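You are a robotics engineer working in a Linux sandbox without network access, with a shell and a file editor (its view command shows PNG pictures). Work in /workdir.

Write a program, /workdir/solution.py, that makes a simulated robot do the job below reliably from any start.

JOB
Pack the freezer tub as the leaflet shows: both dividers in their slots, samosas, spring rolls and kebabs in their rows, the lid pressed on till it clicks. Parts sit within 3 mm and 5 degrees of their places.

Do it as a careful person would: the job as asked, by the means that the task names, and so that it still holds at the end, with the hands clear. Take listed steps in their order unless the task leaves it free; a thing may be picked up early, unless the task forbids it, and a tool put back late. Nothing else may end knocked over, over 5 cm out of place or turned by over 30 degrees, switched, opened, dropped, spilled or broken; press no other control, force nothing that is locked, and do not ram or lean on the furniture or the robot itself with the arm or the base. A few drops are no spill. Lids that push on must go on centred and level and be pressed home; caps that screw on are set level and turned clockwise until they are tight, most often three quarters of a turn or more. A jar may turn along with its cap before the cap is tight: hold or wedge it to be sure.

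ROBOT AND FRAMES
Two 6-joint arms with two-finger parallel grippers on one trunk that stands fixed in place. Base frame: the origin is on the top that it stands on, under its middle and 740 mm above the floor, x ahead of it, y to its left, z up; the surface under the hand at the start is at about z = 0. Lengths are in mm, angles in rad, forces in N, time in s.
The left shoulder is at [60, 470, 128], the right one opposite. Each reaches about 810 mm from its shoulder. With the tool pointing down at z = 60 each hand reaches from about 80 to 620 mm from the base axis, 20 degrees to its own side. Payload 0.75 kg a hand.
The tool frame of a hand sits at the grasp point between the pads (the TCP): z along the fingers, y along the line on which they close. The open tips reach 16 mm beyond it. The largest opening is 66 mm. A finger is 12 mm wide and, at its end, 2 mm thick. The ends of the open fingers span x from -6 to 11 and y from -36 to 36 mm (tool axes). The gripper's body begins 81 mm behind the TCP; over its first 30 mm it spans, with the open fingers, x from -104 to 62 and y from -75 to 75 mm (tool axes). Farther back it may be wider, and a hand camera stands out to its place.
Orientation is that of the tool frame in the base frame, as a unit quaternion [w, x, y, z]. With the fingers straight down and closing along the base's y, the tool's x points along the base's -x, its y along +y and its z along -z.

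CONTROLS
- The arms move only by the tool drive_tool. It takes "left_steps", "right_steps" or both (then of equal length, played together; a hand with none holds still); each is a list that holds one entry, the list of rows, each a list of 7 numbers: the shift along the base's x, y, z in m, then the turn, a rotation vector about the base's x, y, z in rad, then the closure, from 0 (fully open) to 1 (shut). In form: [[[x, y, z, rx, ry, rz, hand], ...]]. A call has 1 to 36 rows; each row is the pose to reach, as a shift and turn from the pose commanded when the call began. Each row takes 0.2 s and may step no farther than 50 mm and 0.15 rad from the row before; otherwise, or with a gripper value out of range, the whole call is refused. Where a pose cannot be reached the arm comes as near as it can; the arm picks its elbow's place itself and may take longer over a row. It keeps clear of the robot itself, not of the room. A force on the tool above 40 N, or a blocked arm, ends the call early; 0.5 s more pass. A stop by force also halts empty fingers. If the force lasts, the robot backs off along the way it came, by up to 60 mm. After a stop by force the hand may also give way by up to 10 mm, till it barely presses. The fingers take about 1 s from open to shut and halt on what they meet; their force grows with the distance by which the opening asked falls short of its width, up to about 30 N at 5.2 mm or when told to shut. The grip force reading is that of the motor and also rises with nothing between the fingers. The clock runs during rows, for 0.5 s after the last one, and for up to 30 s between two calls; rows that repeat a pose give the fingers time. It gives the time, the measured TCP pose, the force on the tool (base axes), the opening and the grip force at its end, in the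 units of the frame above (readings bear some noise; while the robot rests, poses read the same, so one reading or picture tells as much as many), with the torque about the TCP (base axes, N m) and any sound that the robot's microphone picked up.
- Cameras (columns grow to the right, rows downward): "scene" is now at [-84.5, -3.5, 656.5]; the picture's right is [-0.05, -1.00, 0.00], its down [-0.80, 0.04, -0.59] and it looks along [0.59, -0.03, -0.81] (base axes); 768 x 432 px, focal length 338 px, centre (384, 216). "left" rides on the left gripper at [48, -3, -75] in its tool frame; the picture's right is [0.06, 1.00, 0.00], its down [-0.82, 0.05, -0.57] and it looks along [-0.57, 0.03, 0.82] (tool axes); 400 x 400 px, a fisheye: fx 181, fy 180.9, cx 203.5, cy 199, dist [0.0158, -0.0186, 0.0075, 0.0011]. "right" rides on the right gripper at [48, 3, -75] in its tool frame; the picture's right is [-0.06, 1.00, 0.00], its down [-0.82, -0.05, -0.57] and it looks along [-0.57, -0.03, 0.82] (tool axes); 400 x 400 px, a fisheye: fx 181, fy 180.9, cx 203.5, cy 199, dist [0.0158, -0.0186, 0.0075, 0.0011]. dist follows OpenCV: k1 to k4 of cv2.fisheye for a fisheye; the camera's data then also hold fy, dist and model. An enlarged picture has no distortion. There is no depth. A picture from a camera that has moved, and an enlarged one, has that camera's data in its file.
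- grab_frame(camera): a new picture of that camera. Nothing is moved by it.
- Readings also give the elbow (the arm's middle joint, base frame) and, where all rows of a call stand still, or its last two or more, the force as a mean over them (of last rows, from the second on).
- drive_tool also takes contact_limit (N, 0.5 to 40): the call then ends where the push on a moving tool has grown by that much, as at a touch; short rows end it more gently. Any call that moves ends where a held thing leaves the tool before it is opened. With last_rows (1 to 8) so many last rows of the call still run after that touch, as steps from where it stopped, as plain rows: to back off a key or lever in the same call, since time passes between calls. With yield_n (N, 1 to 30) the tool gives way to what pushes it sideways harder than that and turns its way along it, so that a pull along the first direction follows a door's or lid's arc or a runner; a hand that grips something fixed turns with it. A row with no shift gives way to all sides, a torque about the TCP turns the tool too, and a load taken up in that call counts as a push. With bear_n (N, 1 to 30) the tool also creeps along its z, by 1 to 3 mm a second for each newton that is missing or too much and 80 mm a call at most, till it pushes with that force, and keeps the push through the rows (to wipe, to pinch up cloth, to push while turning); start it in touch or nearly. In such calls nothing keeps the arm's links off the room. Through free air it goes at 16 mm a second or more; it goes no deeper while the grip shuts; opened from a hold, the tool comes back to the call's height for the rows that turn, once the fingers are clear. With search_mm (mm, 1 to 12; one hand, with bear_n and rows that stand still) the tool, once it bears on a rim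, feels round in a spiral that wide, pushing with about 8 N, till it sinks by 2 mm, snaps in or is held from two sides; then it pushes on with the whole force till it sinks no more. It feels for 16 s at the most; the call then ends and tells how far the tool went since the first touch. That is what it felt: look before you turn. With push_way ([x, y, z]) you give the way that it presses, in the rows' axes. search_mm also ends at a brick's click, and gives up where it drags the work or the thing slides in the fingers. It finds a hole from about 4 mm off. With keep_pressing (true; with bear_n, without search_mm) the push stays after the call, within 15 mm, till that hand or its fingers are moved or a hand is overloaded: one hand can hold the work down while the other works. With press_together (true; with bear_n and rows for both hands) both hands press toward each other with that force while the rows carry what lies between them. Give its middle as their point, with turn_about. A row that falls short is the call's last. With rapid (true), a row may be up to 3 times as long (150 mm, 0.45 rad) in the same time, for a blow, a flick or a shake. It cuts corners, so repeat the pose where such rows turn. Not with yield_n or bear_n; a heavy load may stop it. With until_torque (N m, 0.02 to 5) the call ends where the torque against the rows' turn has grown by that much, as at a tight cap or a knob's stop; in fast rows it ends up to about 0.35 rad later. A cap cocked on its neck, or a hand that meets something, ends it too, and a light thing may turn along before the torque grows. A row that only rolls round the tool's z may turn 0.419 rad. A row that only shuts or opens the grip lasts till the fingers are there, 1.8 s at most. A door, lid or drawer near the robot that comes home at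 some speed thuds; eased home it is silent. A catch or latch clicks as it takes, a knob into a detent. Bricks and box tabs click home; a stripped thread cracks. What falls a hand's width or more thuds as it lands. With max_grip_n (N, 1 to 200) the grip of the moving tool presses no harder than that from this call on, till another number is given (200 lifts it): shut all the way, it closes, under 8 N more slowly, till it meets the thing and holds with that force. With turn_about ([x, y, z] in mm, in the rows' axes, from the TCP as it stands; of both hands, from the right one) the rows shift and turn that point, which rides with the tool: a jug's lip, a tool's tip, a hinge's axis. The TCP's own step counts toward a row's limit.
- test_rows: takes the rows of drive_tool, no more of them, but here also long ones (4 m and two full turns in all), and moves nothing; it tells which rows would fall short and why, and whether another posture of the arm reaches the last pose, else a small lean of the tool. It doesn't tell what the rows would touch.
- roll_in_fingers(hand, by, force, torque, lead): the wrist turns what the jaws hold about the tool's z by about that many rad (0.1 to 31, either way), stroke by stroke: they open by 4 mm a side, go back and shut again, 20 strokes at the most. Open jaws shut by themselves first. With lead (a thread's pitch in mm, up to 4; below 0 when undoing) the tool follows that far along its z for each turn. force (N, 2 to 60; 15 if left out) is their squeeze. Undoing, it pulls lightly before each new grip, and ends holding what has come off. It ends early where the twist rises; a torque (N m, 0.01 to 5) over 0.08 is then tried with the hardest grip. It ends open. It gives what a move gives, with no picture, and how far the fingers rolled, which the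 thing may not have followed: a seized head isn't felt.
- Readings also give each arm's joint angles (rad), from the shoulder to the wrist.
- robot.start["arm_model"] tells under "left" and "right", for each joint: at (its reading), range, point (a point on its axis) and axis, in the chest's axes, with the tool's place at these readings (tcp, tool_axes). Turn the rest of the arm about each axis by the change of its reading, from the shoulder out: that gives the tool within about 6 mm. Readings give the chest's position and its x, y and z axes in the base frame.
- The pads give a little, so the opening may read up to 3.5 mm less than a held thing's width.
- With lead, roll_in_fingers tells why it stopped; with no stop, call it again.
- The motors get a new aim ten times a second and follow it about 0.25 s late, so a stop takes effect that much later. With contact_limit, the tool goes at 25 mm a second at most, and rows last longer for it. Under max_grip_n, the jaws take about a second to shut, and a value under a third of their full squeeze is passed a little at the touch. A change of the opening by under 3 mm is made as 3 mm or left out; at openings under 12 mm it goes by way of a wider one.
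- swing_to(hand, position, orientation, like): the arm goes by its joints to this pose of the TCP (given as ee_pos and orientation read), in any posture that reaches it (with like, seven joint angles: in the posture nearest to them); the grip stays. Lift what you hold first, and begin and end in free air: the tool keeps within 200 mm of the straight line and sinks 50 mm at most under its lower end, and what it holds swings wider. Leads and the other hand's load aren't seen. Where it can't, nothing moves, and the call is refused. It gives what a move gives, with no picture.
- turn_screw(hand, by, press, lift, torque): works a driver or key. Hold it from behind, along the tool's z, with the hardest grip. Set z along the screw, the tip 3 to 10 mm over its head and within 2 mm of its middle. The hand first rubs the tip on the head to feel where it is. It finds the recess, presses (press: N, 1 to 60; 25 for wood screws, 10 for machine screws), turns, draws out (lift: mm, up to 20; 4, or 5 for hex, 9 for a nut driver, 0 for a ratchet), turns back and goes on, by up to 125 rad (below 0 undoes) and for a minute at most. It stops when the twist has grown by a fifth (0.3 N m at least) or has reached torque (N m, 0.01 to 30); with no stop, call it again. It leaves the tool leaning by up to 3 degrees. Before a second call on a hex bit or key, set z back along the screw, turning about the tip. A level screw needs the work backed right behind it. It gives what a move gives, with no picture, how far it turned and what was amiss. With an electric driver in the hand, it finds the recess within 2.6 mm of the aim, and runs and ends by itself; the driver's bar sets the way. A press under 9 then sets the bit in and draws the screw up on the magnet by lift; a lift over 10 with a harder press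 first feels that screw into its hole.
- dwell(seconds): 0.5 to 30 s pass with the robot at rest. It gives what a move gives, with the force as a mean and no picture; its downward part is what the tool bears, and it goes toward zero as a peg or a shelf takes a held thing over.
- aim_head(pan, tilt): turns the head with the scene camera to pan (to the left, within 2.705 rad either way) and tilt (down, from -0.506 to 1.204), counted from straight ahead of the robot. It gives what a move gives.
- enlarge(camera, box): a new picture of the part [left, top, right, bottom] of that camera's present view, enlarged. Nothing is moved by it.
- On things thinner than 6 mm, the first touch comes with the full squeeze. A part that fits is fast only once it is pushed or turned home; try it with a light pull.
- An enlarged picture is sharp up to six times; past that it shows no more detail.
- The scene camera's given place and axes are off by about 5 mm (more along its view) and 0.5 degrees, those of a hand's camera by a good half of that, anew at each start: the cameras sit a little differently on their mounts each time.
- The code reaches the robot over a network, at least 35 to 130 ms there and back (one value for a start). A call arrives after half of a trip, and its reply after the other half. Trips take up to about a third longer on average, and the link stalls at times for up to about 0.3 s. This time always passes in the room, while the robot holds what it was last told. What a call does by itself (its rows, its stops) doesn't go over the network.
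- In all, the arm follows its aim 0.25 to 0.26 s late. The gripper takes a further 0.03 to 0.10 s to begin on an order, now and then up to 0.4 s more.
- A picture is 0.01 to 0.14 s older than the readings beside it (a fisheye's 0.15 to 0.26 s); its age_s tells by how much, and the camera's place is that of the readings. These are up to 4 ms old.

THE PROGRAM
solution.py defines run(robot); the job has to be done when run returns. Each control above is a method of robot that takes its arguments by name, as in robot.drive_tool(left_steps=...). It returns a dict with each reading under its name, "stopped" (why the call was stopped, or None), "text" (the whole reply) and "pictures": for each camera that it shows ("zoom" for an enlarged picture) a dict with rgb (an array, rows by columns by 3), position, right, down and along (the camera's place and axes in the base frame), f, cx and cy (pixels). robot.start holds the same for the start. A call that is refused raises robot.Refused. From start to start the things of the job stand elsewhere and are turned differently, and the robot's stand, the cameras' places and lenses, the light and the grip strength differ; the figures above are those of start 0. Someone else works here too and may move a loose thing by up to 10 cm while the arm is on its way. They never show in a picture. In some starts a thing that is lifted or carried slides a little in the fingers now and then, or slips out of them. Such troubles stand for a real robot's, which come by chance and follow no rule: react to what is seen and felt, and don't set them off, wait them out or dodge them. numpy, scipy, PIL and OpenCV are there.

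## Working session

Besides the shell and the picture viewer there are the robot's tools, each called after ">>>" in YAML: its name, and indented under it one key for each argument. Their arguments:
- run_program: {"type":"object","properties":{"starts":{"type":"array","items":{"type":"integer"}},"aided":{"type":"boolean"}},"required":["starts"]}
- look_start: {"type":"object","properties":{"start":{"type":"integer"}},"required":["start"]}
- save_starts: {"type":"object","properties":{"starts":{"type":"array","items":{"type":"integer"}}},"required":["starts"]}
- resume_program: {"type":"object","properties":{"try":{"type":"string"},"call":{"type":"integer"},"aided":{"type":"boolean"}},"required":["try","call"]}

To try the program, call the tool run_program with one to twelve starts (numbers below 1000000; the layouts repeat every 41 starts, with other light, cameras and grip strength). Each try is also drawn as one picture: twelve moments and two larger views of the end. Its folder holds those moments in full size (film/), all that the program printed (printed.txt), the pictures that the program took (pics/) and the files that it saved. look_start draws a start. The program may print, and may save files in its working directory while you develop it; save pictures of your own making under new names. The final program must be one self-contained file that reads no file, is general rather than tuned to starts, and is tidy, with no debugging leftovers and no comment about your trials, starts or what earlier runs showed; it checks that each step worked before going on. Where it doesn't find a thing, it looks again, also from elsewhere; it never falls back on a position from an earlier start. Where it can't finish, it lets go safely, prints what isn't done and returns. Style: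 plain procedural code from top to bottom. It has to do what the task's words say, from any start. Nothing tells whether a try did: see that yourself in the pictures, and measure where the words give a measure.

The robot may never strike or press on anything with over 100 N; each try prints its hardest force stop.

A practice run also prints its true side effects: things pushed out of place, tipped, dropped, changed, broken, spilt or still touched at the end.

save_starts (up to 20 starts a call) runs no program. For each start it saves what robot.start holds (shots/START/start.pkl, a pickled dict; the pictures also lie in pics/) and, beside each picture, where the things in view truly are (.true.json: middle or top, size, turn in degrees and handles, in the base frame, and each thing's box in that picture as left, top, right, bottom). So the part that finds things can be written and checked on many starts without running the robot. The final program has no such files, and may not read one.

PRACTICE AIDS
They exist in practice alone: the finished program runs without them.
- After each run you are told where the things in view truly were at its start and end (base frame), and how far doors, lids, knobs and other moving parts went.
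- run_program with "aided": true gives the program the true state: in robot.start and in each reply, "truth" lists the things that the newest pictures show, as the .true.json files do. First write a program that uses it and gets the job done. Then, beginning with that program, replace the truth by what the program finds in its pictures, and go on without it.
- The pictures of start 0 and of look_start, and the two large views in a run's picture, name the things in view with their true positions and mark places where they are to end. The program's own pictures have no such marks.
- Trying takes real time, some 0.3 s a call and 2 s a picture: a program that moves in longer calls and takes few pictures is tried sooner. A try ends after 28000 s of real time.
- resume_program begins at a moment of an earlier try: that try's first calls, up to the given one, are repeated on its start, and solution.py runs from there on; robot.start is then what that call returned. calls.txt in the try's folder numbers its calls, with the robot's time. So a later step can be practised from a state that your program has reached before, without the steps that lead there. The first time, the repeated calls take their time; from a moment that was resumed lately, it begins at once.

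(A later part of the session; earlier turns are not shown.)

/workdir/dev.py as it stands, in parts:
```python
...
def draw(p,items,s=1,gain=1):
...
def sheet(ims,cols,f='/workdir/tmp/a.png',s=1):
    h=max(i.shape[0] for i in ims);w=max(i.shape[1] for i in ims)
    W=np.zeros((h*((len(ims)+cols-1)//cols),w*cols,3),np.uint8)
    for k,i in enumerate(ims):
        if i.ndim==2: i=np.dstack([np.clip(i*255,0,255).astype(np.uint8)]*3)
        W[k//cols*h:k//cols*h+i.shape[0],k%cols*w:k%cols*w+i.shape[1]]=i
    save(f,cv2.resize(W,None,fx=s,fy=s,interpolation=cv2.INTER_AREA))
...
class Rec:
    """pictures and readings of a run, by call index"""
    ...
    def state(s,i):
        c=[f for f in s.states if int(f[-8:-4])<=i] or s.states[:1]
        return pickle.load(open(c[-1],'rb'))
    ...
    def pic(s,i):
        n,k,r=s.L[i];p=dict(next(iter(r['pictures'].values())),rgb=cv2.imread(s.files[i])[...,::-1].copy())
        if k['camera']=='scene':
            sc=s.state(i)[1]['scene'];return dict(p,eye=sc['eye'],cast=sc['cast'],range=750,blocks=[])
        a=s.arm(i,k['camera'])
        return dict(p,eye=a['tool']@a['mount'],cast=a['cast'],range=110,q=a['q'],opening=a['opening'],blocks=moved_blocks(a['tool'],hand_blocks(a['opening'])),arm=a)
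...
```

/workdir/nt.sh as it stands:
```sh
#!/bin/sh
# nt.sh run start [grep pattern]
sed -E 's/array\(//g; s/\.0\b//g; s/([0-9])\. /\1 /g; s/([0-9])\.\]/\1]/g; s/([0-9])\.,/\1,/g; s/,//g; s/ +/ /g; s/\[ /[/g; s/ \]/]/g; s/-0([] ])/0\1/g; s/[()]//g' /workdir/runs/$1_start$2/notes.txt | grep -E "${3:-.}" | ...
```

>>> run_program:
  starts: [1,3,5,6,7,9,11,12,13,14,16,17]
  aided: true

```text
start 1: the program ran to its end; ended at 482 s after 320 calls; force stops 0; side effects: none; picture: runs/021_start1/film.png
truly, at the start (base frame, mm): freezer tub middle [402.0, -8.0, 33.0], turned -90.0 degrees; teal divider middle [245.0, -8.0, 38.0], turned -90.0 degrees; teal divider middle [205.0, -8.0, 38.0], turned -90.0 degrees; samosa middle [136.0, 288.0, 11.0], turned 169.0 degrees; samosa middle [517.0, 362.0, 23.0], turned -157.0 degrees; samosa middle [513.0, 268.0, 23.0], turned 149.0 degrees; spring roll middle [435.0, 380.0, 24.0], turned -87.0 degrees; spring roll middle [365.0, 380.0, 24.0], turned -94.0 degrees; spring roll middle [279.0, 332.0, 24.0], turned -106.0 degrees; spring roll middle [165.0, 164.0, 20.0], turned 136.0 degrees; kebab middle [482.0, 170.0, 21.0], turned 137.0 degrees; kebab middle [385.0, 187.0, 21.0], turned -20.0 degrees; kebab middle [140.0, 75.0, 9.0], turned 149.0 degrees; kebab middle [282.0, 206.0, 21.0], turned -99.0 degrees; clear lid middle [340.0, -339.0, 27.0], turned 14.0 degrees; yellow napkin middle [386.0, -594.0, 18.0], its own corners [[355.0, -617.0, 1.0], [272.0, -558.0, 13.0], [461.0, -622.0, 18.0], [483.0, -660.0, 1.0]], 20% lying open
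truly, at the end (base frame, mm): freezer tub middle [402.0, -8.0, 33.0], turned -90.0 degrees; teal divider middle [245.0, -8.0, 38.0], turned -90.0 degrees; teal divider middle [205.0, -8.0, 38.0], turned -90.0 degrees; samosa middle [136.0, 288.0, 11.0], turned 169.0 degrees; samosa middle [517.0, 362.0, 23.0], turned -157.0 degrees; samosa middle [513.0, 268.0, 23.0], turned 149.0 degrees; spring roll middle [435.0, 380.0, 24.0], turned -87.0 degrees; spring roll middle [365.0, 380.0, 24.0], turned -94.0 degrees; spring roll middle [279.0, 332.0, 24.0], turned -106.0 degrees; spring roll middle [165.0, 164.0, 20.0], turned 136.0 degrees; kebab middle [482.0, 170.0, 21.0], turned 137.0 degrees; kebab middle [385.0, 187.0, 21.0], turned -20.0 degrees; kebab middle [140.0, 75.0, 9.0], turned 149.0 degrees; kebab middle [282.0, 206.0, 21.0], turned -99.0 degrees; clear lid middle [340.0, -339.0, 27.0], turned 14.0 degrees; yellow napkin middle [386.0, -594.0, 18.0], its own corners [[355.0, -617.0, 1.0], [272.0, -558.0, 13.0], [461.0, -622.0, 18.0], [483.0, -660.0, 1.0]], 20% lying open
tries d0000000000000 worst (np.float64(363.2), 5) (np.float64(90.0), 1)
Not done: divider, divider, samosa, samosa, samosa, spring roll, spring roll, spring roll, spring roll, kebab, kebab, kebab, kebab, lid
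calls 321 pics 155 cpu 21

start 3: the program ran to its end; ended at 1267 s after 708 calls; force stops 0; side effects: none; picture: runs/021_start3/film.png
truly, at the start (base frame, mm): freezer tub middle [405.0, -145.0, 33.0], turned -90.0 degrees; teal divider middle [245.0, -108.0, 38.0], turned -90.0 degrees; teal divider middle [205.0, -108.0, 38.0], turned -90.0 degrees; samosa middle [224.0, 210.0, 23.0], turned 124.0 degrees; samosa middle [359.0, 211.0, 23.0], turned -4.0 degrees; samosa middle [453.0, 176.0, 23.0], turned -86.0 degrees; spring roll middle [486.0, 302.0, 24.0], turned 110.0 degrees; spring roll middle [365.0, 305.0, 24.0], turned 166.0 degrees; spring roll middle [295.0, 280.0, 24.0], turned -88.0 degrees; spring roll middle [133.0, 273.0, 12.0], turned -118.0 degrees; kebab middle [465.0, 87.0, 21.0], turned -90.0 degrees; kebab middle [385.0, 87.0, 21.0], turned -20.0 degrees; kebab middle [135.0, 152.0, 9.0], turned -115.0 degrees; kebab middle [137.0, 45.0, 9.0], turned 170.0 degrees; clear lid middle [305.0, -446.0, 27.0], turned 85.0 degrees; yellow napkin middle [386.0, -694.0, 18.0], its own corners [[355.0, -717.0, 1.0], [272.0, -658.0, 13.0], [461.0, -722.0, 18.0], [483.0, -760.0, 1.0]], 20% lying open
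truly, at the end (base frame, mm): freezer tub middle [408.0, -144.0, 33.0], turned -90.0 degrees; teal divider middle [409.0, -200.0, 34.0], turned 180.0 degrees; teal divider middle [409.0, -95.0, 34.0], turned 180.0 degrees; samosa middle [405.0, -60.0, 27.0], turned 150.0 degrees; samosa middle [333.0, -46.0, 27.0], turned 29.0 degrees; samosa middle [490.0, -54.0, 27.0], turned -90.0 degrees; spring roll middle [382.0, -149.0, 28.0], turned 90.0 degrees; spring roll middle [434.0, -149.0, 28.0], turned 90.0 degrees; spring roll middle [488.0, -147.0, 28.0], turned 90.0 degrees; spring roll middle [328.0, -148.0, 28.0], turned -90.0 degrees; kebab middle [328.0, -239.0, 25.0], turned 44.0 degrees; kebab middle [383.0, -239.0, 25.0], turned 11.0 degrees; kebab middle [435.0, -239.0, 25.0], turned 66.0 degrees; kebab middle [489.0, -239.0, 25.0], turned 171.0 degrees; clear lid middle [408.0, -144.0, 61.0], turned 90.0 degrees; yellow napkin middle [386.0, -694.0, 18.0], its own corners [[355.0, -717.0, 1.0], [272.0, -658.0, 13.0], [461.0, -722.0, 18.0], [483.0, -760.0, 1.0]], 20% lying open
tries 11321232312121 worst (np.float64(2.7), 2) (np.float64(1.0), 4)
The tub is packed and closed.
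calls 709 pics 179 cpu 37

start 5: the program ran to its end; ended at 1171 s after 679 calls; force stops 0; side effects: none; picture: runs/021_start5/film.png
truly, at the start (base frame, mm): freezer tub middle [402.0, -58.0, 33.0], turned -90.0 degrees; teal divider middle [245.0, -58.0, 38.0], turned -90.0 degrees; teal divider middle [205.0, -58.0, 38.0], turned -90.0 degrees; samosa middle [139.0, 337.0, 11.0], turned -31.0 degrees; samosa middle [538.0, 282.0, 13.0], turned 46.0 degrees; samosa middle [381.0, 238.0, 23.0], turned -61.0 degrees; spring roll middle [435.0, 330.0, 24.0], turned -87.0 degrees; spring roll middle [365.0, 330.0, 24.0], turned -94.0 degrees; spring roll middle [119.0, 160.0, 12.0], turned -155.0 degrees; spring roll middle [231.0, 370.0, 24.0], turned 81.0 degrees; kebab middle [465.0, 137.0, 21.0], turned -90.0 degrees; kebab middle [345.0, 153.0, 21.0], turned -11.0 degrees; kebab middle [233.0, 270.0, 21.0], turned 172.0 degrees; kebab middle [145.0, 22.0, 9.0], turned -31.0 degrees; clear lid middle [325.0, -396.0, 27.0], turned 10.0 degrees; yellow napkin middle [386.0, -644.0, 18.0], its own corners [[355.0, -667.0, 1.0], [272.0, -608.0, 13.0], [461.0, -672.0, 18.0], [483.0, -710.0, 1.0]], 20% lying open
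truly, at the end (base frame, mm): freezer tub middle [401.0, -58.0, 33.0], turned -90.0 degrees; teal divider middle [402.0, -114.0, 34.0], turned -180.0 degrees; teal divider middle [402.0, -9.0, 34.0], turned 0.0 degrees; samosa middle [325.0, 26.0, 27.0], turned 150.0 degrees; samosa middle [396.0, 27.0, 27.0], turned 150.0 degrees; samosa middle [483.0, 33.0, 27.0], turned -90.0 degrees; spring roll middle [427.0, -62.0, 28.0], turned -90.0 degrees; spring roll middle [373.0, -61.0, 28.0], turned -90.0 degrees; spring roll middle [483.0, -61.0, 28.0], turned 90.0 degrees; spring roll middle [320.0, -60.0, 28.0], turned 90.0 degrees; kebab middle [321.0, -153.0, 25.0], turned -3.0 degrees; kebab middle [428.0, -153.0, 25.0], turned -10.0 degrees; kebab middle [375.0, -152.0, 25.0], turned 141.0 degrees; kebab middle [480.0, -152.0, 25.0], turned -30.0 degrees; clear lid middle [401.0, -58.0, 61.0], turned 90.0 degrees; yellow napkin middle [386.0, -644.0, 18.0], its own corners [[355.0, -667.0, 1.0], [272.0, -608.0, 13.0], [461.0, -672.0, 18.0], [483.0, -710.0, 1.0]], 20% lying open
tries 11422221112141 worst (np.float64(2.5), 2) (np.float64(0.0), 13)
The tub is packed and closed.
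calls 680 pics 173 cpu 64

start 6: the program ran to its end; ended at 874 s after 503 calls; force stops 0; side effects: none; picture: runs/021_start6/film.png
truly, at the start (base frame, mm): freezer tub middle [402.0, -8.0, 33.0], turned -90.0 degrees; teal divider middle [245.0, -8.0, 38.0], turned -90.0 degrees; teal divider middle [205.0, -8.0, 38.0], turned -90.0 degrees; samosa middle [112.0, 287.0, 11.0], turned 76.0 degrees; samosa middle [353.0, 273.0, 23.0], turned -102.0 degrees; samosa middle [452.0, 304.0, 23.0], turned -172.0 degrees; spring roll middle [515.0, 335.0, 24.0], turned -84.0 degrees; spring roll middle [368.0, 395.0, 24.0], turned -179.0 degrees; spring roll middle [257.0, 173.0, 24.0], turned -15.0 degrees; spring roll middle [187.0, 293.0, 24.0], turned 76.0 degrees; kebab middle [464.0, 171.0, 21.0], turned -135.0 degrees; kebab middle [340.0, 168.0, 21.0], turned -77.0 degrees; kebab middle [149.0, 99.0, 9.0], turned -49.0 degrees; kebab middle [206.0, 390.0, 21.0], turned -102.0 degrees; clear lid middle [350.0, -300.0, 27.0], turned 0.0 degrees; yellow napkin middle [386.0, -594.0, 18.0], its own corners [[355.0, -617.0, 1.0], [272.0, -558.0, 13.0], [461.0, -622.0, 18.0], [483.0, -660.0, 1.0]], 20% lying open
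truly, at the end (base frame, mm): freezer tub middle [404.0, 0.0, 33.0], turned -90.0 degrees; teal divider middle [404.0, -56.0, 34.0], turned 180.0 degrees; teal divider middle [405.0, 49.0, 34.0], turned 0.0 degrees; samosa middle [473.0, 97.0, 27.0], turned 29.0 degrees; samosa middle [400.0, 84.0, 27.0], turned 151.0 degrees; samosa middle [330.0, 85.0, 27.0], turned 150.0 degrees; spring roll middle [377.0, -4.0, 28.0], turned -91.0 degrees; spring roll middle [485.0, -5.0, 28.0], turned 89.0 degrees; spring roll middle [431.0, -3.0, 28.0], turned -90.0 degrees; spring roll middle [323.0, -3.0, 28.0], turned 89.0 degrees; kebab middle [430.0, -96.0, 25.0], turned 164.0 degrees; kebab middle [376.0, -94.0, 25.0], turned -122.0 degrees; kebab middle [485.0, -97.0, 25.0], turned -173.0 degrees; kebab middle [324.0, -94.0, 25.0], turned 18.0 degrees; clear lid middle [404.0, 0.0, 61.0], turned 90.0 degrees; yellow napkin middle [386.0, -594.0, 18.0], its own corners [[355.0, -617.0, 1.0], [272.0, -558.0, 13.0], [461.0, -622.0, 18.0], [483.0, -660.0, 1.0]], 20% lying open
tries 11211111121111 worst (np.float64(2.2), 9) (np.float64(1.0), 8)
The tub is packed and closed.
calls 504 pics 125 cpu 30

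start 7: the program ran to its end; ended at 1141 s after 668 calls; force stops 0; side effects: none; picture: runs/021_start7/film.png
truly, at the start (base frame, mm): freezer tub middle [402.0, -58.0, 33.0], turned -90.0 degrees; teal divider middle [245.0, -58.0, 38.0], turned -90.0 degrees; teal divider middle [205.0, -58.0, 38.0], turned -90.0 degrees; samosa middle [293.0, 340.0, 23.0], turned -99.0 degrees; samosa middle [353.0, 223.0, 23.0], turned -102.0 degrees; samosa middle [453.0, 226.0, 23.0], turned -86.0 degrees; spring roll middle [450.0, 344.0, 24.0], turned -37.0 degrees; spring roll middle [541.0, 318.0, 19.0], turned -55.0 degrees; spring roll middle [130.0, 139.0, 12.0], turned -36.0 degrees; spring roll middle [204.0, 377.0, 24.0], turned -47.0 degrees; kebab middle [482.0, 135.0, 21.0], turned 4.0 degrees; kebab middle [409.0, 129.0, 21.0], turned -143.0 degrees; kebab middle [232.0, 163.0, 21.0], turned -113.0 degrees; kebab middle [120.0, 58.0, 9.0], turned -86.0 degrees; clear lid middle [316.0, -403.0, 27.0], turned -169.0 degrees; yellow napkin middle [386.0, -644.0, 18.0], its own corners [[355.0, -667.0, 1.0], [272.0, -608.0, 13.0], [461.0, -672.0, 18.0], [483.0, -710.0, 1.0]], 20% lying open
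truly, at the end (base frame, mm): freezer tub middle [402.0, -57.0, 33.0], turned -90.0 degrees; teal divider middle [401.0, -9.0, 34.0], turned -180.0 degrees; teal divider middle [402.0, -113.0, 34.0], turned -180.0 degrees; samosa middle [326.0, 28.0, 27.0], turned 151.0 degrees; samosa middle [471.0, 39.0, 27.0], turned 28.0 degrees; samosa middle [410.0, 34.0, 27.0], turned -90.0 degrees; spring roll middle [428.0, -59.0, 28.0], turned -89.0 degrees; spring roll middle [322.0, -62.0, 28.0], turned -90.0 degrees; spring roll middle [483.0, -61.0, 28.0], turned -90.0 degrees; spring roll middle [376.0, -61.0, 28.0], turned 91.0 degrees; kebab middle [322.0, -152.0, 25.0], turned 80.0 degrees; kebab middle [376.0, -151.0, 25.0], turned 51.0 degrees; kebab middle [428.0, -153.0, 25.0], turned -99.0 degrees; kebab middle [482.0, -151.0, 25.0], turned -86.0 degrees; clear lid middle [402.0, -57.0, 61.0], turned -90.0 degrees; yellow napkin middle [386.0, -644.0, 18.0], its own corners [[355.0, -667.0, 1.0], [272.0, -608.0, 13.0], [461.0, -672.0, 18.0], [483.0, -710.0, 1.0]], 20% lying open
tries 11231111412121 worst (np.float64(1.8), 8) (np.float64(2.0), 2)
The tub is packed and closed.
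calls 669 pics 161 cpu 36

start 9: the program ran to its end; ended at 1055 s after 610 calls; force stops 0; side effects: none; picture: runs/021_start9/film.png
truly, at the start (base frame, mm): freezer tub middle [402.0, -108.0, 33.0], turned -90.0 degrees; teal divider middle [245.0, -108.0, 38.0], turned -90.0 degrees; teal divider middle [205.0, -108.0, 38.0], turned -90.0 degrees; samosa middle [147.0, 339.0, 11.0], turned 10.0 degrees; samosa middle [369.0, 168.0, 23.0], turned -122.0 degrees; samosa middle [504.0, 174.0, 23.0], turned 28.0 degrees; spring roll middle [455.0, 264.0, 24.0], turned -6.0 degrees; spring roll middle [365.0, 280.0, 24.0], turned -94.0 degrees; spring roll middle [295.0, 280.0, 24.0], turned -88.0 degrees; spring roll middle [231.0, 154.0, 24.0], turned -18.0 degrees; kebab middle [465.0, 87.0, 21.0], turned -90.0 degrees; kebab middle [365.0, 69.0, 21.0], turned 128.0 degrees; kebab middle [270.0, 75.0, 21.0], turned -156.0 degrees; kebab middle [150.0, 115.0, 9.0], turned 65.0 degrees; clear lid middle [308.0, -435.0, 27.0], turned 109.0 degrees; yellow napkin middle [386.0, -694.0, 18.0], its own corners [[355.0, -717.0, 1.0], [272.0, -658.0, 13.0], [461.0, -722.0, 18.0], [483.0, -760.0, 1.0]], 20% lying open
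truly, at the end (base frame, mm): freezer tub middle [402.0, -126.0, 33.0], turned -89.0 degrees; teal divider middle [404.0, -182.0, 34.0], turned -179.0 degrees; teal divider middle [402.0, -77.0, 34.0], turned -179.0 degrees; samosa middle [324.0, -42.0, 27.0], turned 152.0 degrees; samosa middle [470.0, -40.0, 27.0], turned 151.0 degrees; samosa middle [398.0, -29.0, 27.0], turned 30.0 degrees; spring roll middle [430.0, -129.0, 28.0], turned -89.0 degrees; spring roll middle [322.0, -130.0, 28.0], turned -89.0 degrees; spring roll middle [376.0, -129.0, 28.0], turned -88.0 degrees; spring roll middle [482.0, -128.0, 28.0], turned -90.0 degrees; kebab middle [323.0, -222.0, 25.0], turned -134.0 degrees; kebab middle [378.0, -222.0, 25.0], turned 159.0 degrees; kebab middle [486.0, -219.0, 25.0], turned 145.0 degrees; kebab middle [431.0, -221.0, 25.0], turned 127.0 degrees; clear lid middle [402.0, -126.0, 61.0], turned -89.0 degrees; yellow napkin middle [386.0, -694.0, 18.0], its own corners [[355.0, -717.0, 1.0], [272.0, -658.0, 13.0], [461.0, -722.0, 18.0], [483.0, -760.0, 1.0]], 20% lying open
tries 11411121111121 worst (np.float64(1.5), 11) (np.float64(1.0), 7)
The tub is packed and closed.
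calls 611 pics 150 cpu 35

start 11: the program ran to its end; ended at 507 s after 253 calls; force stops 0; side effects: none; picture: runs/021_start11/film.png
truly, at the start (base frame, mm): freezer tub middle [402.0, -108.0, 33.0], turned -90.0 degrees; teal divider middle [245.0, -108.0, 38.0], turned -90.0 degrees; teal divider middle [205.0, -108.0, 38.0], turned -90.0 degrees; samosa middle [157.0, 329.0, 14.0], turned -98.0 degrees; samosa middle [539.0, 208.0, 13.0], turned -35.0 degrees; samosa middle [375.0, 186.0, 23.0], turned 146.0 degrees; spring roll middle [480.0, 298.0, 24.0], turned -97.0 degrees; spring roll middle [363.0, 300.0, 24.0], turned 128.0 degrees; spring roll middle [245.0, 302.0, 24.0], turned 63.0 degrees; spring roll middle [183.0, 81.0, 24.0], turned 116.0 degrees; kebab middle [465.0, 87.0, 21.0], turned -90.0 degrees; kebab middle [355.0, 88.0, 21.0], turned -44.0 degrees; kebab middle [131.0, -16.0, 9.0], turned -121.0 degrees; kebab middle [256.0, 158.0, 21.0], turned 112.0 degrees; clear lid middle [310.0, -416.0, 27.0], turned 92.0 degrees; teal t-shirt middle [495.0, 556.0, 28.0], its own corners (two of the hem, then the upper outer ends) [[558.0, 538.0, 2.0], [529.0, 625.0, 2.0], [499.0, 652.0, 1.0], [539.0, 474.0, 1.0]], the middle of its top edge [395.0, 577.0, 2.0], 20% lying open
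truly, at the end (base frame, mm): freezer tub middle [402.0, -107.0, 33.0], turned -90.0 degrees; teal divider middle [402.0, -163.0, 34.0], turned 180.0 degrees; teal divider middle [403.0, -58.0, 34.0], turned 180.0 degrees; samosa middle [157.0, 329.0, 14.0], turned -98.0 degrees; samosa middle [539.0, 208.0, 13.0], turned -34.0 degrees; samosa middle [473.0, -25.0, 27.0], turned 146.0 degrees; spring roll middle [480.0, 298.0, 24.0], turned -97.0 degrees; spring roll middle [363.0, 300.0, 24.0], turned 128.0 degrees; spring roll middle [245.0, 302.0, 24.0], turned 63.0 degrees; spring roll middle [183.0, 81.0, 24.0], turned 116.0 degrees; kebab middle [465.0, 87.0, 21.0], turned -90.0 degrees; kebab middle [355.0, 88.0, 21.0], turned -44.0 degrees; kebab middle [131.0, -16.0, 9.0], turned -121.0 degrees; kebab middle [256.0, 158.0, 21.0], turned 113.0 degrees; clear lid middle [310.0, -416.0, 27.0], turned 92.0 degrees; yellow napkin middle [386.0, -694.0, 18.0], its own corners [[355.0, -717.0, 1.0], [272.0, -658.0, 13.0], [461.0, -722.0, 18.0], [483.0, -760.0, 1.0]], 20% lying open
tries 11d00000000000 worst (np.float64(355.9), 5) (np.float64(26.0), 8)
Not done: samosa, samosa, samosa, spring roll, spring roll, spring roll, spring roll, kebab, kebab, kebab, kebab, lid
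calls 254 pics 103 cpu 129

start 12: the program ran to its end; ended at 1030 s after 584 calls; force stops 0; side effects: none; picture: runs/021_start12/film.png
truly, at the start (base frame, mm): freezer tub middle [402.0, -8.0, 33.0], turned -90.0 degrees; teal divider middle [245.0, -8.0, 38.0], turned -90.0 degrees; teal divider middle [205.0, -8.0, 38.0], turned -90.0 degrees; samosa middle [107.0, 211.0, 11.0], turned -3.0 degrees; samosa middle [353.0, 273.0, 23.0], turned -102.0 degrees; samosa middle [453.0, 276.0, 23.0], turned -86.0 degrees; spring roll middle [426.0, 360.0, 24.0], turned 45.0 degrees; spring roll middle [551.0, 295.0, 12.0], turned 121.0 degrees; spring roll middle [270.0, 352.0, 24.0], turned 3.0 degrees; spring roll middle [184.0, 278.0, 24.0], turned 109.0 degrees; kebab middle [496.0, 195.0, 21.0], turned 129.0 degrees; kebab middle [385.0, 187.0, 21.0], turned -20.0 degrees; kebab middle [144.0, 134.0, 9.0], turned 77.0 degrees; kebab middle [260.0, 207.0, 21.0], turned -94.0 degrees; clear lid middle [335.0, -322.0, 27.0], turned 26.0 degrees; yellow napkin middle [386.0, -594.0, 18.0], its own corners [[355.0, -617.0, 1.0], [272.0, -558.0, 13.0], [461.0, -622.0, 18.0], [483.0, -660.0, 1.0]], 20% lying open
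truly, at the end (base frame, mm): freezer tub middle [404.0, -7.0, 33.0], turned -90.0 degrees; teal divider middle [405.0, -63.0, 34.0], turned 180.0 degrees; teal divider middle [405.0, 41.0, 34.0], turned 0.0 degrees; samosa middle [485.0, 83.0, 27.0], turned -90.0 degrees; samosa middle [330.0, 77.0, 27.0], turned 151.0 degrees; samosa middle [412.0, 85.0, 27.0], turned -90.0 degrees; spring roll middle [487.0, -11.0, 28.0], turned 90.0 degrees; spring roll middle [324.0, -10.0, 28.0], turned -90.0 degrees; spring roll middle [431.0, -11.0, 28.0], turned -90.0 degrees; spring roll middle [377.0, -11.0, 28.0], turned 90.0 degrees; kebab middle [379.0, -101.0, 25.0], turned 8.0 degrees; kebab middle [430.0, -101.0, 25.0], turned -96.0 degrees; kebab middle [485.0, -102.0, 25.0], turned -43.0 degrees; kebab middle [323.0, -101.0, 25.0], turned -52.0 degrees; clear lid middle [404.0, -7.0, 61.0], turned 90.0 degrees; yellow napkin middle [386.0, -594.0, 18.0], its own corners [[355.0, -617.0, 1.0], [272.0, -558.0, 13.0], [461.0, -622.0, 18.0], [483.0, -660.0, 1.0]], 20% lying open
tries 11211111221131 worst (np.float64(2.2), 11) (np.float64(1.0), 4)
The tub is packed and closed.
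calls 585 pics 143 cpu 42

start 13: the program ran to its end; ended at 1191 s after 638 calls; force stops 0; side effects: none; picture: runs/021_start13/film.png
truly, at the start (base frame, mm): freezer tub middle [402.0, -58.0, 33.0], turned -90.0 degrees; teal divider middle [245.0, -58.0, 38.0], turned -90.0 degrees; teal divider middle [205.0, -58.0, 38.0], turned -90.0 degrees; samosa middle [131.0, 80.0, 11.0], turned -33.0 degrees; samosa middle [353.0, 223.0, 23.0], turned -102.0 degrees; samosa middle [453.0, 226.0, 23.0], turned -86.0 degrees; spring roll middle [370.0, 362.0, 24.0], turned 140.0 degrees; spring roll middle [540.0, 296.0, 19.0], turned 149.0 degrees; spring roll middle [234.0, 112.0, 24.0], turned 116.0 degrees; spring roll middle [198.0, 313.0, 24.0], turned 156.0 degrees; kebab middle [492.0, 157.0, 21.0], turned -96.0 degrees; kebab middle [425.0, 120.0, 21.0], turned 108.0 degrees; kebab middle [116.0, 286.0, 9.0], turned -158.0 degrees; kebab middle [173.0, 236.0, 18.0], turned 96.0 degrees; clear lid middle [350.0, -350.0, 27.0], turned 0.0 degrees; yellow napkin middle [386.0, -644.0, 18.0], its own corners [[355.0, -667.0, 1.0], [272.0, -608.0, 13.0], [461.0, -672.0, 18.0], [483.0, -710.0, 1.0]], 20% lying open
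truly, at the end (base frame, mm): freezer tub middle [403.0, -57.0, 33.0], turned -90.0 degrees; teal divider middle [403.0, -8.0, 34.0], turned 180.0 degrees; teal divider middle [403.0, -113.0, 34.0], turned 180.0 degrees; samosa middle [485.0, 34.0, 27.0], turned -90.0 degrees; samosa middle [399.0, 28.0, 27.0], turned 150.0 degrees; samosa middle [340.0, 34.0, 27.0], turned -90.0 degrees; spring roll middle [430.0, -60.0, 28.0], turned 90.0 degrees; spring roll middle [323.0, -60.0, 28.0], turned 90.0 degrees; spring roll middle [484.0, -61.0, 28.0], turned 90.0 degrees; spring roll middle [377.0, -60.0, 28.0], turned -90.0 degrees; kebab middle [321.0, -152.0, 25.0], turned -22.0 degrees; kebab middle [376.0, -153.0, 25.0], turned 61.0 degrees; kebab middle [429.0, -152.0, 25.0], turned -22.0 degrees; kebab middle [482.0, -152.0, 25.0], turned -178.0 degrees; clear lid middle [403.0, -57.0, 61.0], turned 90.0 degrees; yellow napkin middle [386.0, -644.0, 18.0], its own corners [[355.0, -667.0, 1.0], [272.0, -608.0, 13.0], [461.0, -672.0, 18.0], [483.0, -710.0, 1.0]], 20% lying open
tries 11811111232221 worst (np.float64(2.5), 2) (np.float64(0.0), 13)
The tub is packed and closed.
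calls 639 pics 174 cpu 100

start 14: the program ran to its end; ended at 1193 s after 668 calls; force stops 0; side effects: none; picture: runs/021_start14/film.png
truly, at the start (base frame, mm): freezer tub middle [402.0, -108.0, 33.0], turned -90.0 degrees; teal divider middle [245.0, -108.0, 38.0], turned -90.0 degrees; teal divider middle [205.0, -108.0, 38.0], turned -90.0 degrees; samosa middle [144.0, 284.0, 11.0], turned 29.0 degrees; samosa middle [353.0, 173.0, 23.0], turned -102.0 degrees; samosa middle [441.0, 212.0, 23.0], turned -164.0 degrees; spring roll middle [499.0, 309.0, 24.0], turned 7.0 degrees; spring roll middle [353.0, 301.0, 24.0], turned 156.0 degrees; spring roll middle [128.0, 159.0, 12.0], turned 51.0 degrees; spring roll middle [258.0, 271.0, 24.0], turned -94.0 degrees; kebab middle [444.0, 100.0, 21.0], turned -179.0 degrees; kebab middle [385.0, 87.0, 21.0], turned -20.0 degrees; kebab middle [121.0, -60.0, 9.0], turned -140.0 degrees; kebab middle [255.0, 192.0, 21.0], turned 65.0 degrees; clear lid middle [338.0, -481.0, 27.0], turned -176.0 degrees; teal t-shirt middle [495.0, 556.0, 28.0], its own corners (two of the hem, then the upper outer ends) [[558.0, 538.0, 2.0], [529.0, 625.0, 2.0], [499.0, 652.0, 1.0], [539.0, 474.0, 1.0]], the middle of its top edge [395.0, 577.0, 2.0], 20% lying open
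truly, at the end (base frame, mm): freezer tub middle [404.0, -107.0, 33.0], turned -90.0 degrees; teal divider middle [405.0, -162.0, 34.0], turned 180.0 degrees; teal divider middle [404.0, -58.0, 34.0], turned -180.0 degrees; samosa middle [414.0, -16.0, 27.0], turned -90.0 degrees; samosa middle [329.0, -22.0, 27.0], turned 150.0 degrees; samosa middle [473.0, -21.0, 27.0], turned 151.0 degrees; spring roll middle [431.0, -109.0, 28.0], turned -90.0 degrees; spring roll middle [323.0, -110.0, 28.0], turned 90.0 degrees; spring roll middle [486.0, -110.0, 28.0], turned -90.0 degrees; spring roll middle [377.0, -109.0, 28.0], turned -89.0 degrees; kebab middle [378.0, -202.0, 25.0], turned 151.0 degrees; kebab middle [431.0, -201.0, 25.0], turned 10.0 degrees; kebab middle [483.0, -201.0, 25.0], turned -124.0 degrees; kebab middle [323.0, -200.0, 25.0], turned 140.0 degrees; clear lid middle [404.0, -107.0, 61.0], turned -90.0 degrees; yellow napkin middle [386.0, -694.0, 18.0], its own corners [[355.0, -717.0, 1.0], [272.0, -658.0, 13.0], [461.0, -722.0, 18.0], [483.0, -760.0, 1.0]], 20% lying open
tries 11421111121221 worst (np.float64(2.5), 3) (np.float64(1.0), 7)
The tub is packed and closed.
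calls 669 pics 167 cpu 42

start 16: the program ran to its end; ended at 548 s after 354 calls; force stops 0; side effects: none; picture: runs/021_start16/film.png
truly, at the start (base frame, mm): freezer tub middle [402.0, -108.0, 33.0], turned -90.0 degrees; teal divider middle [245.0, -108.0, 38.0], turned -90.0 degrees; teal divider middle [205.0, -108.0, 38.0], turned -90.0 degrees; samosa middle [106.0, -70.0, 11.0], turned 68.0 degrees; samosa middle [383.0, 186.0, 23.0], turned 163.0 degrees; samosa middle [543.0, 181.0, 14.0], turned 105.0 degrees; spring roll middle [435.0, 280.0, 24.0], turned -87.0 degrees; spring roll middle [535.0, 286.0, 20.0], turned 30.0 degrees; spring roll middle [287.0, 339.0, 21.0], turned -73.0 degrees; spring roll middle [130.0, 205.0, 12.0], turned -92.0 degrees; kebab middle [503.0, 71.0, 21.0], turned -93.0 degrees; kebab middle [403.0, 84.0, 21.0], turned -64.0 degrees; kebab middle [183.0, 311.0, 21.0], turned -53.0 degrees; kebab middle [297.0, 195.0, 21.0], turned 95.0 degrees; clear lid middle [350.0, -400.0, 27.0], turned 0.0 degrees; yellow napkin middle [386.0, -694.0, 18.0], its own corners [[355.0, -717.0, 1.0], [272.0, -658.0, 13.0], [461.0, -722.0, 18.0], [483.0, -760.0, 1.0]], 20% lying open
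truly, at the end (base frame, mm): freezer tub middle [402.0, -108.0, 33.0], turned -90.0 degrees; teal divider middle [245.0, -108.0, 38.0], turned -90.0 degrees; teal divider middle [205.0, -108.0, 38.0], turned -90.0 degrees; samosa middle [106.0, -70.0, 11.0], turned 68.0 degrees; samosa middle [383.0, 186.0, 23.0], turned 163.0 degrees; samosa middle [543.0, 181.0, 14.0], turned 105.0 degrees; spring roll middle [435.0, 280.0, 24.0], turned -87.0 degrees; spring roll middle [535.0, 286.0, 20.0], turned 30.0 degrees; spring roll middle [287.0, 339.0, 21.0], turned -73.0 degrees; spring roll middle [130.0, 205.0, 12.0], turned -92.0 degrees; kebab middle [503.0, 71.0, 21.0], turned -93.0 degrees; kebab middle [403.0, 84.0, 21.0], turned -64.0 degrees; kebab middle [183.0, 311.0, 21.0], turned -53.0 degrees; kebab middle [297.0, 195.0, 21.0], turned 95.0 degrees; clear lid middle [350.0, -400.0, 27.0], turned 0.0 degrees; yellow napkin middle [386.0, -694.0, 18.0], its own corners [[355.0, -717.0, 1.0], [272.0, -658.0, 13.0], [461.0, -722.0, 18.0], [483.0, -760.0, 1.0]], 20% lying open
tries d0000000000000 worst (np.float64(396.1), 7) (np.float64(90.0), 13)
Not done: divider, divider, samosa, samosa, samosa, spring roll, spring roll, spring roll, spring roll, kebab, kebab, kebab, kebab, lid
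calls 355 pics 169 cpu 27

start 17: the program ran to its end; ended at 1125 s after 639 calls; force stops 0; side effects: none; picture: runs/021_start17/film.png
truly, at the start (base frame, mm): freezer tub middle [402.0, -8.0, 33.0], turned -90.0 degrees; teal divider middle [245.0, -8.0, 38.0], turned -90.0 degrees; teal divider middle [205.0, -8.0, 38.0], turned -90.0 degrees; samosa middle [153.0, 279.0, 11.0], turned -83.0 degrees; samosa middle [353.0, 273.0, 23.0], turned -102.0 degrees; samosa middle [453.0, 276.0, 23.0], turned -86.0 degrees; spring roll middle [497.0, 395.0, 24.0], turned 1.0 degrees; spring roll middle [381.0, 376.0, 24.0], turned -90.0 degrees; spring roll middle [220.0, 269.0, 24.0], turned 78.0 degrees; spring roll middle [222.0, 405.0, 24.0], turned -122.0 degrees; kebab middle [451.0, 181.0, 21.0], turned 3.0 degrees; kebab middle [366.0, 190.0, 21.0], turned 132.0 degrees; kebab middle [126.0, 212.0, 9.0], turned 87.0 degrees; kebab middle [137.0, 56.0, 9.0], turned -144.0 degrees; clear lid middle [350.0, -300.0, 27.0], turned 0.0 degrees; yellow napkin middle [386.0, -594.0, 18.0], its own corners [[355.0, -617.0, 1.0], [272.0, -558.0, 13.0], [461.0, -622.0, 18.0], [483.0, -660.0, 1.0]], 20% lying open
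truly, at the end (base frame, mm): freezer tub middle [403.0, -9.0, 33.0], turned -90.0 degrees; teal divider middle [403.0, -65.0, 34.0], turned 180.0 degrees; teal divider middle [403.0, 41.0, 34.0], turned 0.0 degrees; samosa middle [328.0, 76.0, 27.0], turned 150.0 degrees; samosa middle [412.0, 83.0, 27.0], turned -90.0 degrees; samosa middle [485.0, 82.0, 27.0], turned -90.0 degrees; spring roll middle [483.0, -12.0, 28.0], turned -91.0 degrees; spring roll middle [429.0, -11.0, 28.0], turned -90.0 degrees; spring roll middle [377.0, -11.0, 28.0], turned 90.0 degrees; spring roll middle [321.0, -13.0, 28.0], turned -90.0 degrees; kebab middle [375.0, -104.0, 25.0], turned -73.0 degrees; kebab middle [322.0, -102.0, 25.0], turned -154.0 degrees; kebab middle [430.0, -104.0, 25.0], turned 56.0 degrees; kebab middle [482.0, -104.0, 25.0], turned -144.0 degrees; clear lid middle [403.0, -9.0, 61.0], turned 90.0 degrees; yellow napkin middle [386.0, -594.0, 18.0], its own corners [[355.0, -617.0, 1.0], [272.0, -558.0, 13.0], [461.0, -622.0, 18.0], [483.0, -660.0, 1.0]], 20% lying open
tries 11221112112141 worst (np.float64(2.5), 2) (np.float64(1.0), 5)
The tub is packed and closed.
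calls 640 pics 155 cpu 48
```

```bash
cd /workdir && for s in 1 16; do echo == $s; ./nt.sh 021 $s . 150 | head -16; done; echo == 11; ./nt.sh 021 11 . 150 | sed -n '16,60p'; for s in 3 5 6 7 9 12 13 14 17; do echo == $s; ./nt.sh 021 $s 'STOP|thud|LACK|none|tubshare|SHORT' 110; done
```

```text
== 1
 43 tubshare 0.46
 43 left calibrated 0.43 tub moved [0 0] [-0.8 -1.1 2.4 2.1 -1.1 0]
 75 tubshare 0.47
 75 left calibrated 0.72 tub moved [0 0] [-0.1 0.1 1.1 2.6 1.6 0.2]
 107 tubshare 0.46
 107 right calibrated 0.49 tub moved [0 0] [0.8 0.2 0.9 -3.1 -1.6 -2.3]
 139 tubshare 0.46
 139 right calibrated 0.45 tub moved [0 0] [-0.4 -0.1 1.4 -3.1 -1.4 -3]
 171 tubshare 0.47
 171 right calibrated 0.43 tub moved [0 0] [-0.5 -1 1.2 -3.3 -1.1 -3.2]
 174 tubshare 0.46
 176 MOVE 0 divider left from [196.2 -7.5 38] cost 0 drop 0 lean 0
 179 seen 0 [0 0 0 0 0 0]
 186 tubshare 0.47
 188 MOVE 0 divider left from [237.6 -7.6 38] cost 0 drop 0 lean 0
 191 seen 0 [0 0 0 0 0 0]
== 16
 43 tubshare 0.5
 43 left calibrated 0.38 tub moved [0 0] [0 1.1 -3.3 2.7 0.2 1.8]
 75 tubshare 0.51
 75 left calibrated 0.42 tub moved [0 0] [-0.5 0.5 -2.2 3.8 0.8 1.2]
 107 tubshare 0.5
 107 left calibrated 0.41 tub moved [0 0] [1.8 -1.9 -0.8 2.8 -0.5 3]
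 140 tubshare 0.5
 140 right calibrated 0.51 tub moved [0 0] [-0.3 -0.3 1.1 -1.3 -1.4 -0.7]
 173 tubshare 0.5
 173 right calibrated 0.48 tub moved [0 0] [-1.9 0.3 0.7 -1.4 -0.6 -1.8]
 205 tubshare 0.5
 205 right calibrated 0.48 tub moved [0 0] [-2.2 0 1.3 -1.4 -1.1 -2]
 208 tubshare 0.51
 210 MOVE 0 divider right from [206.5 -111.1 38] cost 0 drop 0 lean 0
 213 seen 0 [0 0 0 0 0 0]
 220 tubshare 0.5
== 11
 136 MOVE 1 divider right from [256.5 -108.6 38] cost 0 drop 0 lean 0
 139 seen 1 [-1.5 -0.4 0.6 0 -0.1 0]
 144 approach [-0.2 -0.6 0.4 -0.2 -0.1 0]
 145 gripped 1.9 of 3 30.5
 148 held 0.98 [0 -0.4 0 0.2 -0.1 0.1] 1.9
 148 tub 0.97 [0.1 0.3 0.8 0.1 0.1 -0.2]
 149 hover [0 -0.3 -0.5 0 0 -0.1] [-1 -55 65 0 0] [402 -109 -90]
 152 down [-0.2 0.2 0.6 0 0.1 0] [-1.1 -1 6] [1 -56 22 0 0] [401 -109 -90]
 157 tub 0.99 [-0.2 -0.1 0 0.1 0 -0.3]
 157 inspect 0.99 [0 -0.2 1.8 0.1 0 0.1]
 163 = 1 true [1 0 0 0] 0 scene [0 0 0 0] 0.97
 163 MOVE 2 samosa left from [386.4 193.7 22.7] cost 5.62 drop 4 lean 24.33
 166 seen 0.95 [1.2 0.6 1 -0.3 0.2 0.2]
 170 approach [-0.6 0.2 -0.7 0.3 0.2 0.1]
 171 gripped 50.2 of 52.3 3.6
 176 held 0.95 [-1 -0.2 0.1 -0.1 -0.5 -0.3] 50.2
 176 tub 0.85 [-1.2 -0.6 0.3 0.1 0 -0.1]
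 179 release [0 0.2 0.4 0.3 -0.1 0] tilt 0.41 [0.8 -2.2 -0.3]
 188 = 2 true [-15.7 -1.8 0.5 0] 0 scene [-16.4 -1.2 0.1 0.4] 1
 188 MOVE 2 samosa right from [466.5 -18.5 26.6] cost 1.33 drop None lean 16 push
 191 seen 0.93 [-2.3 0.9 2 0.1 -0.1 -0.1]
 192 tub 1 [-0.2 0.5 -0.1 -0.2 -0.2 -0.2]
 195 approach [0.4 0.5 -0.9 0.1 -0.2 0.2]
 198 pushed [0.4 0.4 1.6 0.3 0.1 0.1]
 208 = 2 true [2.2 -2.7 0.5 1] 0 scene [2.2 -1.2 0.1 1.3] 0.93
 208 MOVE 2 samosa right from [485.1 -18.5 26.6] cost 26.4 drop 2 lean 16 aside
 211 seen 1 [-1.3 0.8 1.3 -0.1 0.1 -0.6]
 217 approach [0.2 0 -1.6 0 -0.1 0.1]
 218 gripped 47.9 of 52.38 2.1
 219 STOPPED stopped in row 3 right hand: the held thing left the tool; the commanded pose is now the measured one
 219 SHORT []
 226 = 2 true [2.7 -3 0.5 -4] 0 scene [3.5 -1.4 -0.4 -3] 1
 226 MOVE 2 samosa none
 229 = 2 true [2.7 -3 0.5 -4] 0 scene [3.6 -1.5 -0.5 -3.3] 1
 229 MOVE 2 samosa none
 232 = 2 true [2.7 -3 0.5 -4] 0 scene [3.5 -1.3 -0.4 -2.5] 1
 232 MOVE 2 samosa none
 235 = 2 true [2.7 -3 0.5 -4] 0 scene [3.7 -1.4 -0.4 -3.2] 1
 235 MOVE 2 samosa none
 238 = 2 true [2.7 -3 0.5 -4] 0 scene [3.6 -1.5 -0.5 -3.5] 1
 238 MOVE 2 samosa none
 241 = 2 true [2.7 -3 0.5 -4] 0 scene [3.9 -1.3 -0.4 -2.5] 1
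 241 MOVE 2 samosa none
 244 = 2 true [2.7 -3 0.5 -4] 0 scene [3.6 -1.5 -0.5 -3.4] 1
 244 LACKING samosa
== 3
== 5
 183 MOVE 2 samosa none
 424 MOVE 2 samosa none
== 6
== 7
 519 STOPPED stopped in row 7 right hand: the held thing left the tool; the commanded pose is now the measured
 519 SHORT []
== 9
== 12
== 13
 201 MOVE 2 samosa none
 204 MOVE 2 samosa none
 309 MOVE 2 samosa none
 403 MOVE 2 samosa none
 456 MOVE 2 samosa none
== 14
 176 STOPPED stopped in row 7 left hand: the held thing left the tool; the commanded pose is now the measured 
 176 SHORT []
 478 STOPPED stopped in row 7 right hand: the held thing left the tool; the commanded pose is now the measured
 478 SHORT []
== 17
```

```bash
cd /workdir && cat > t34.py <<'EOF'
from dev import *
ims=[]
for r in ('runs/021_start1','runs/021_start16'):
    R=Rec(r);arms,w=R.state(200)
    print(r,w['tub'][:3,3],w['mat'][:3,3],w['scene']['eye'][:3,3],w['scene']['position'])
    idx=[i for i in sorted(R.files) if R.L[i][1]['camera']=='scene']
    for i in (idx[0],idx[3]):
        p=R.pic(i);ims.append(draw(p,[(rim_outline,w['tub']),(mat_outline,w['mat'])]))
sheet(ims,2)
EOF
python t34.py
```

```text
runs/021_start1 [422.09  -7.44  12.  ] [341.91   0.67   0.  ] [-88.3   -0.1  643.64] [-88.3  -0.1 651.9]
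runs/021_start16 [ 438.05 -109.4    12.  ] [ 351.76 -102.7     0.  ] [-88.5   -0.1  642.94] [-88.5  -0.1 651.7]
```

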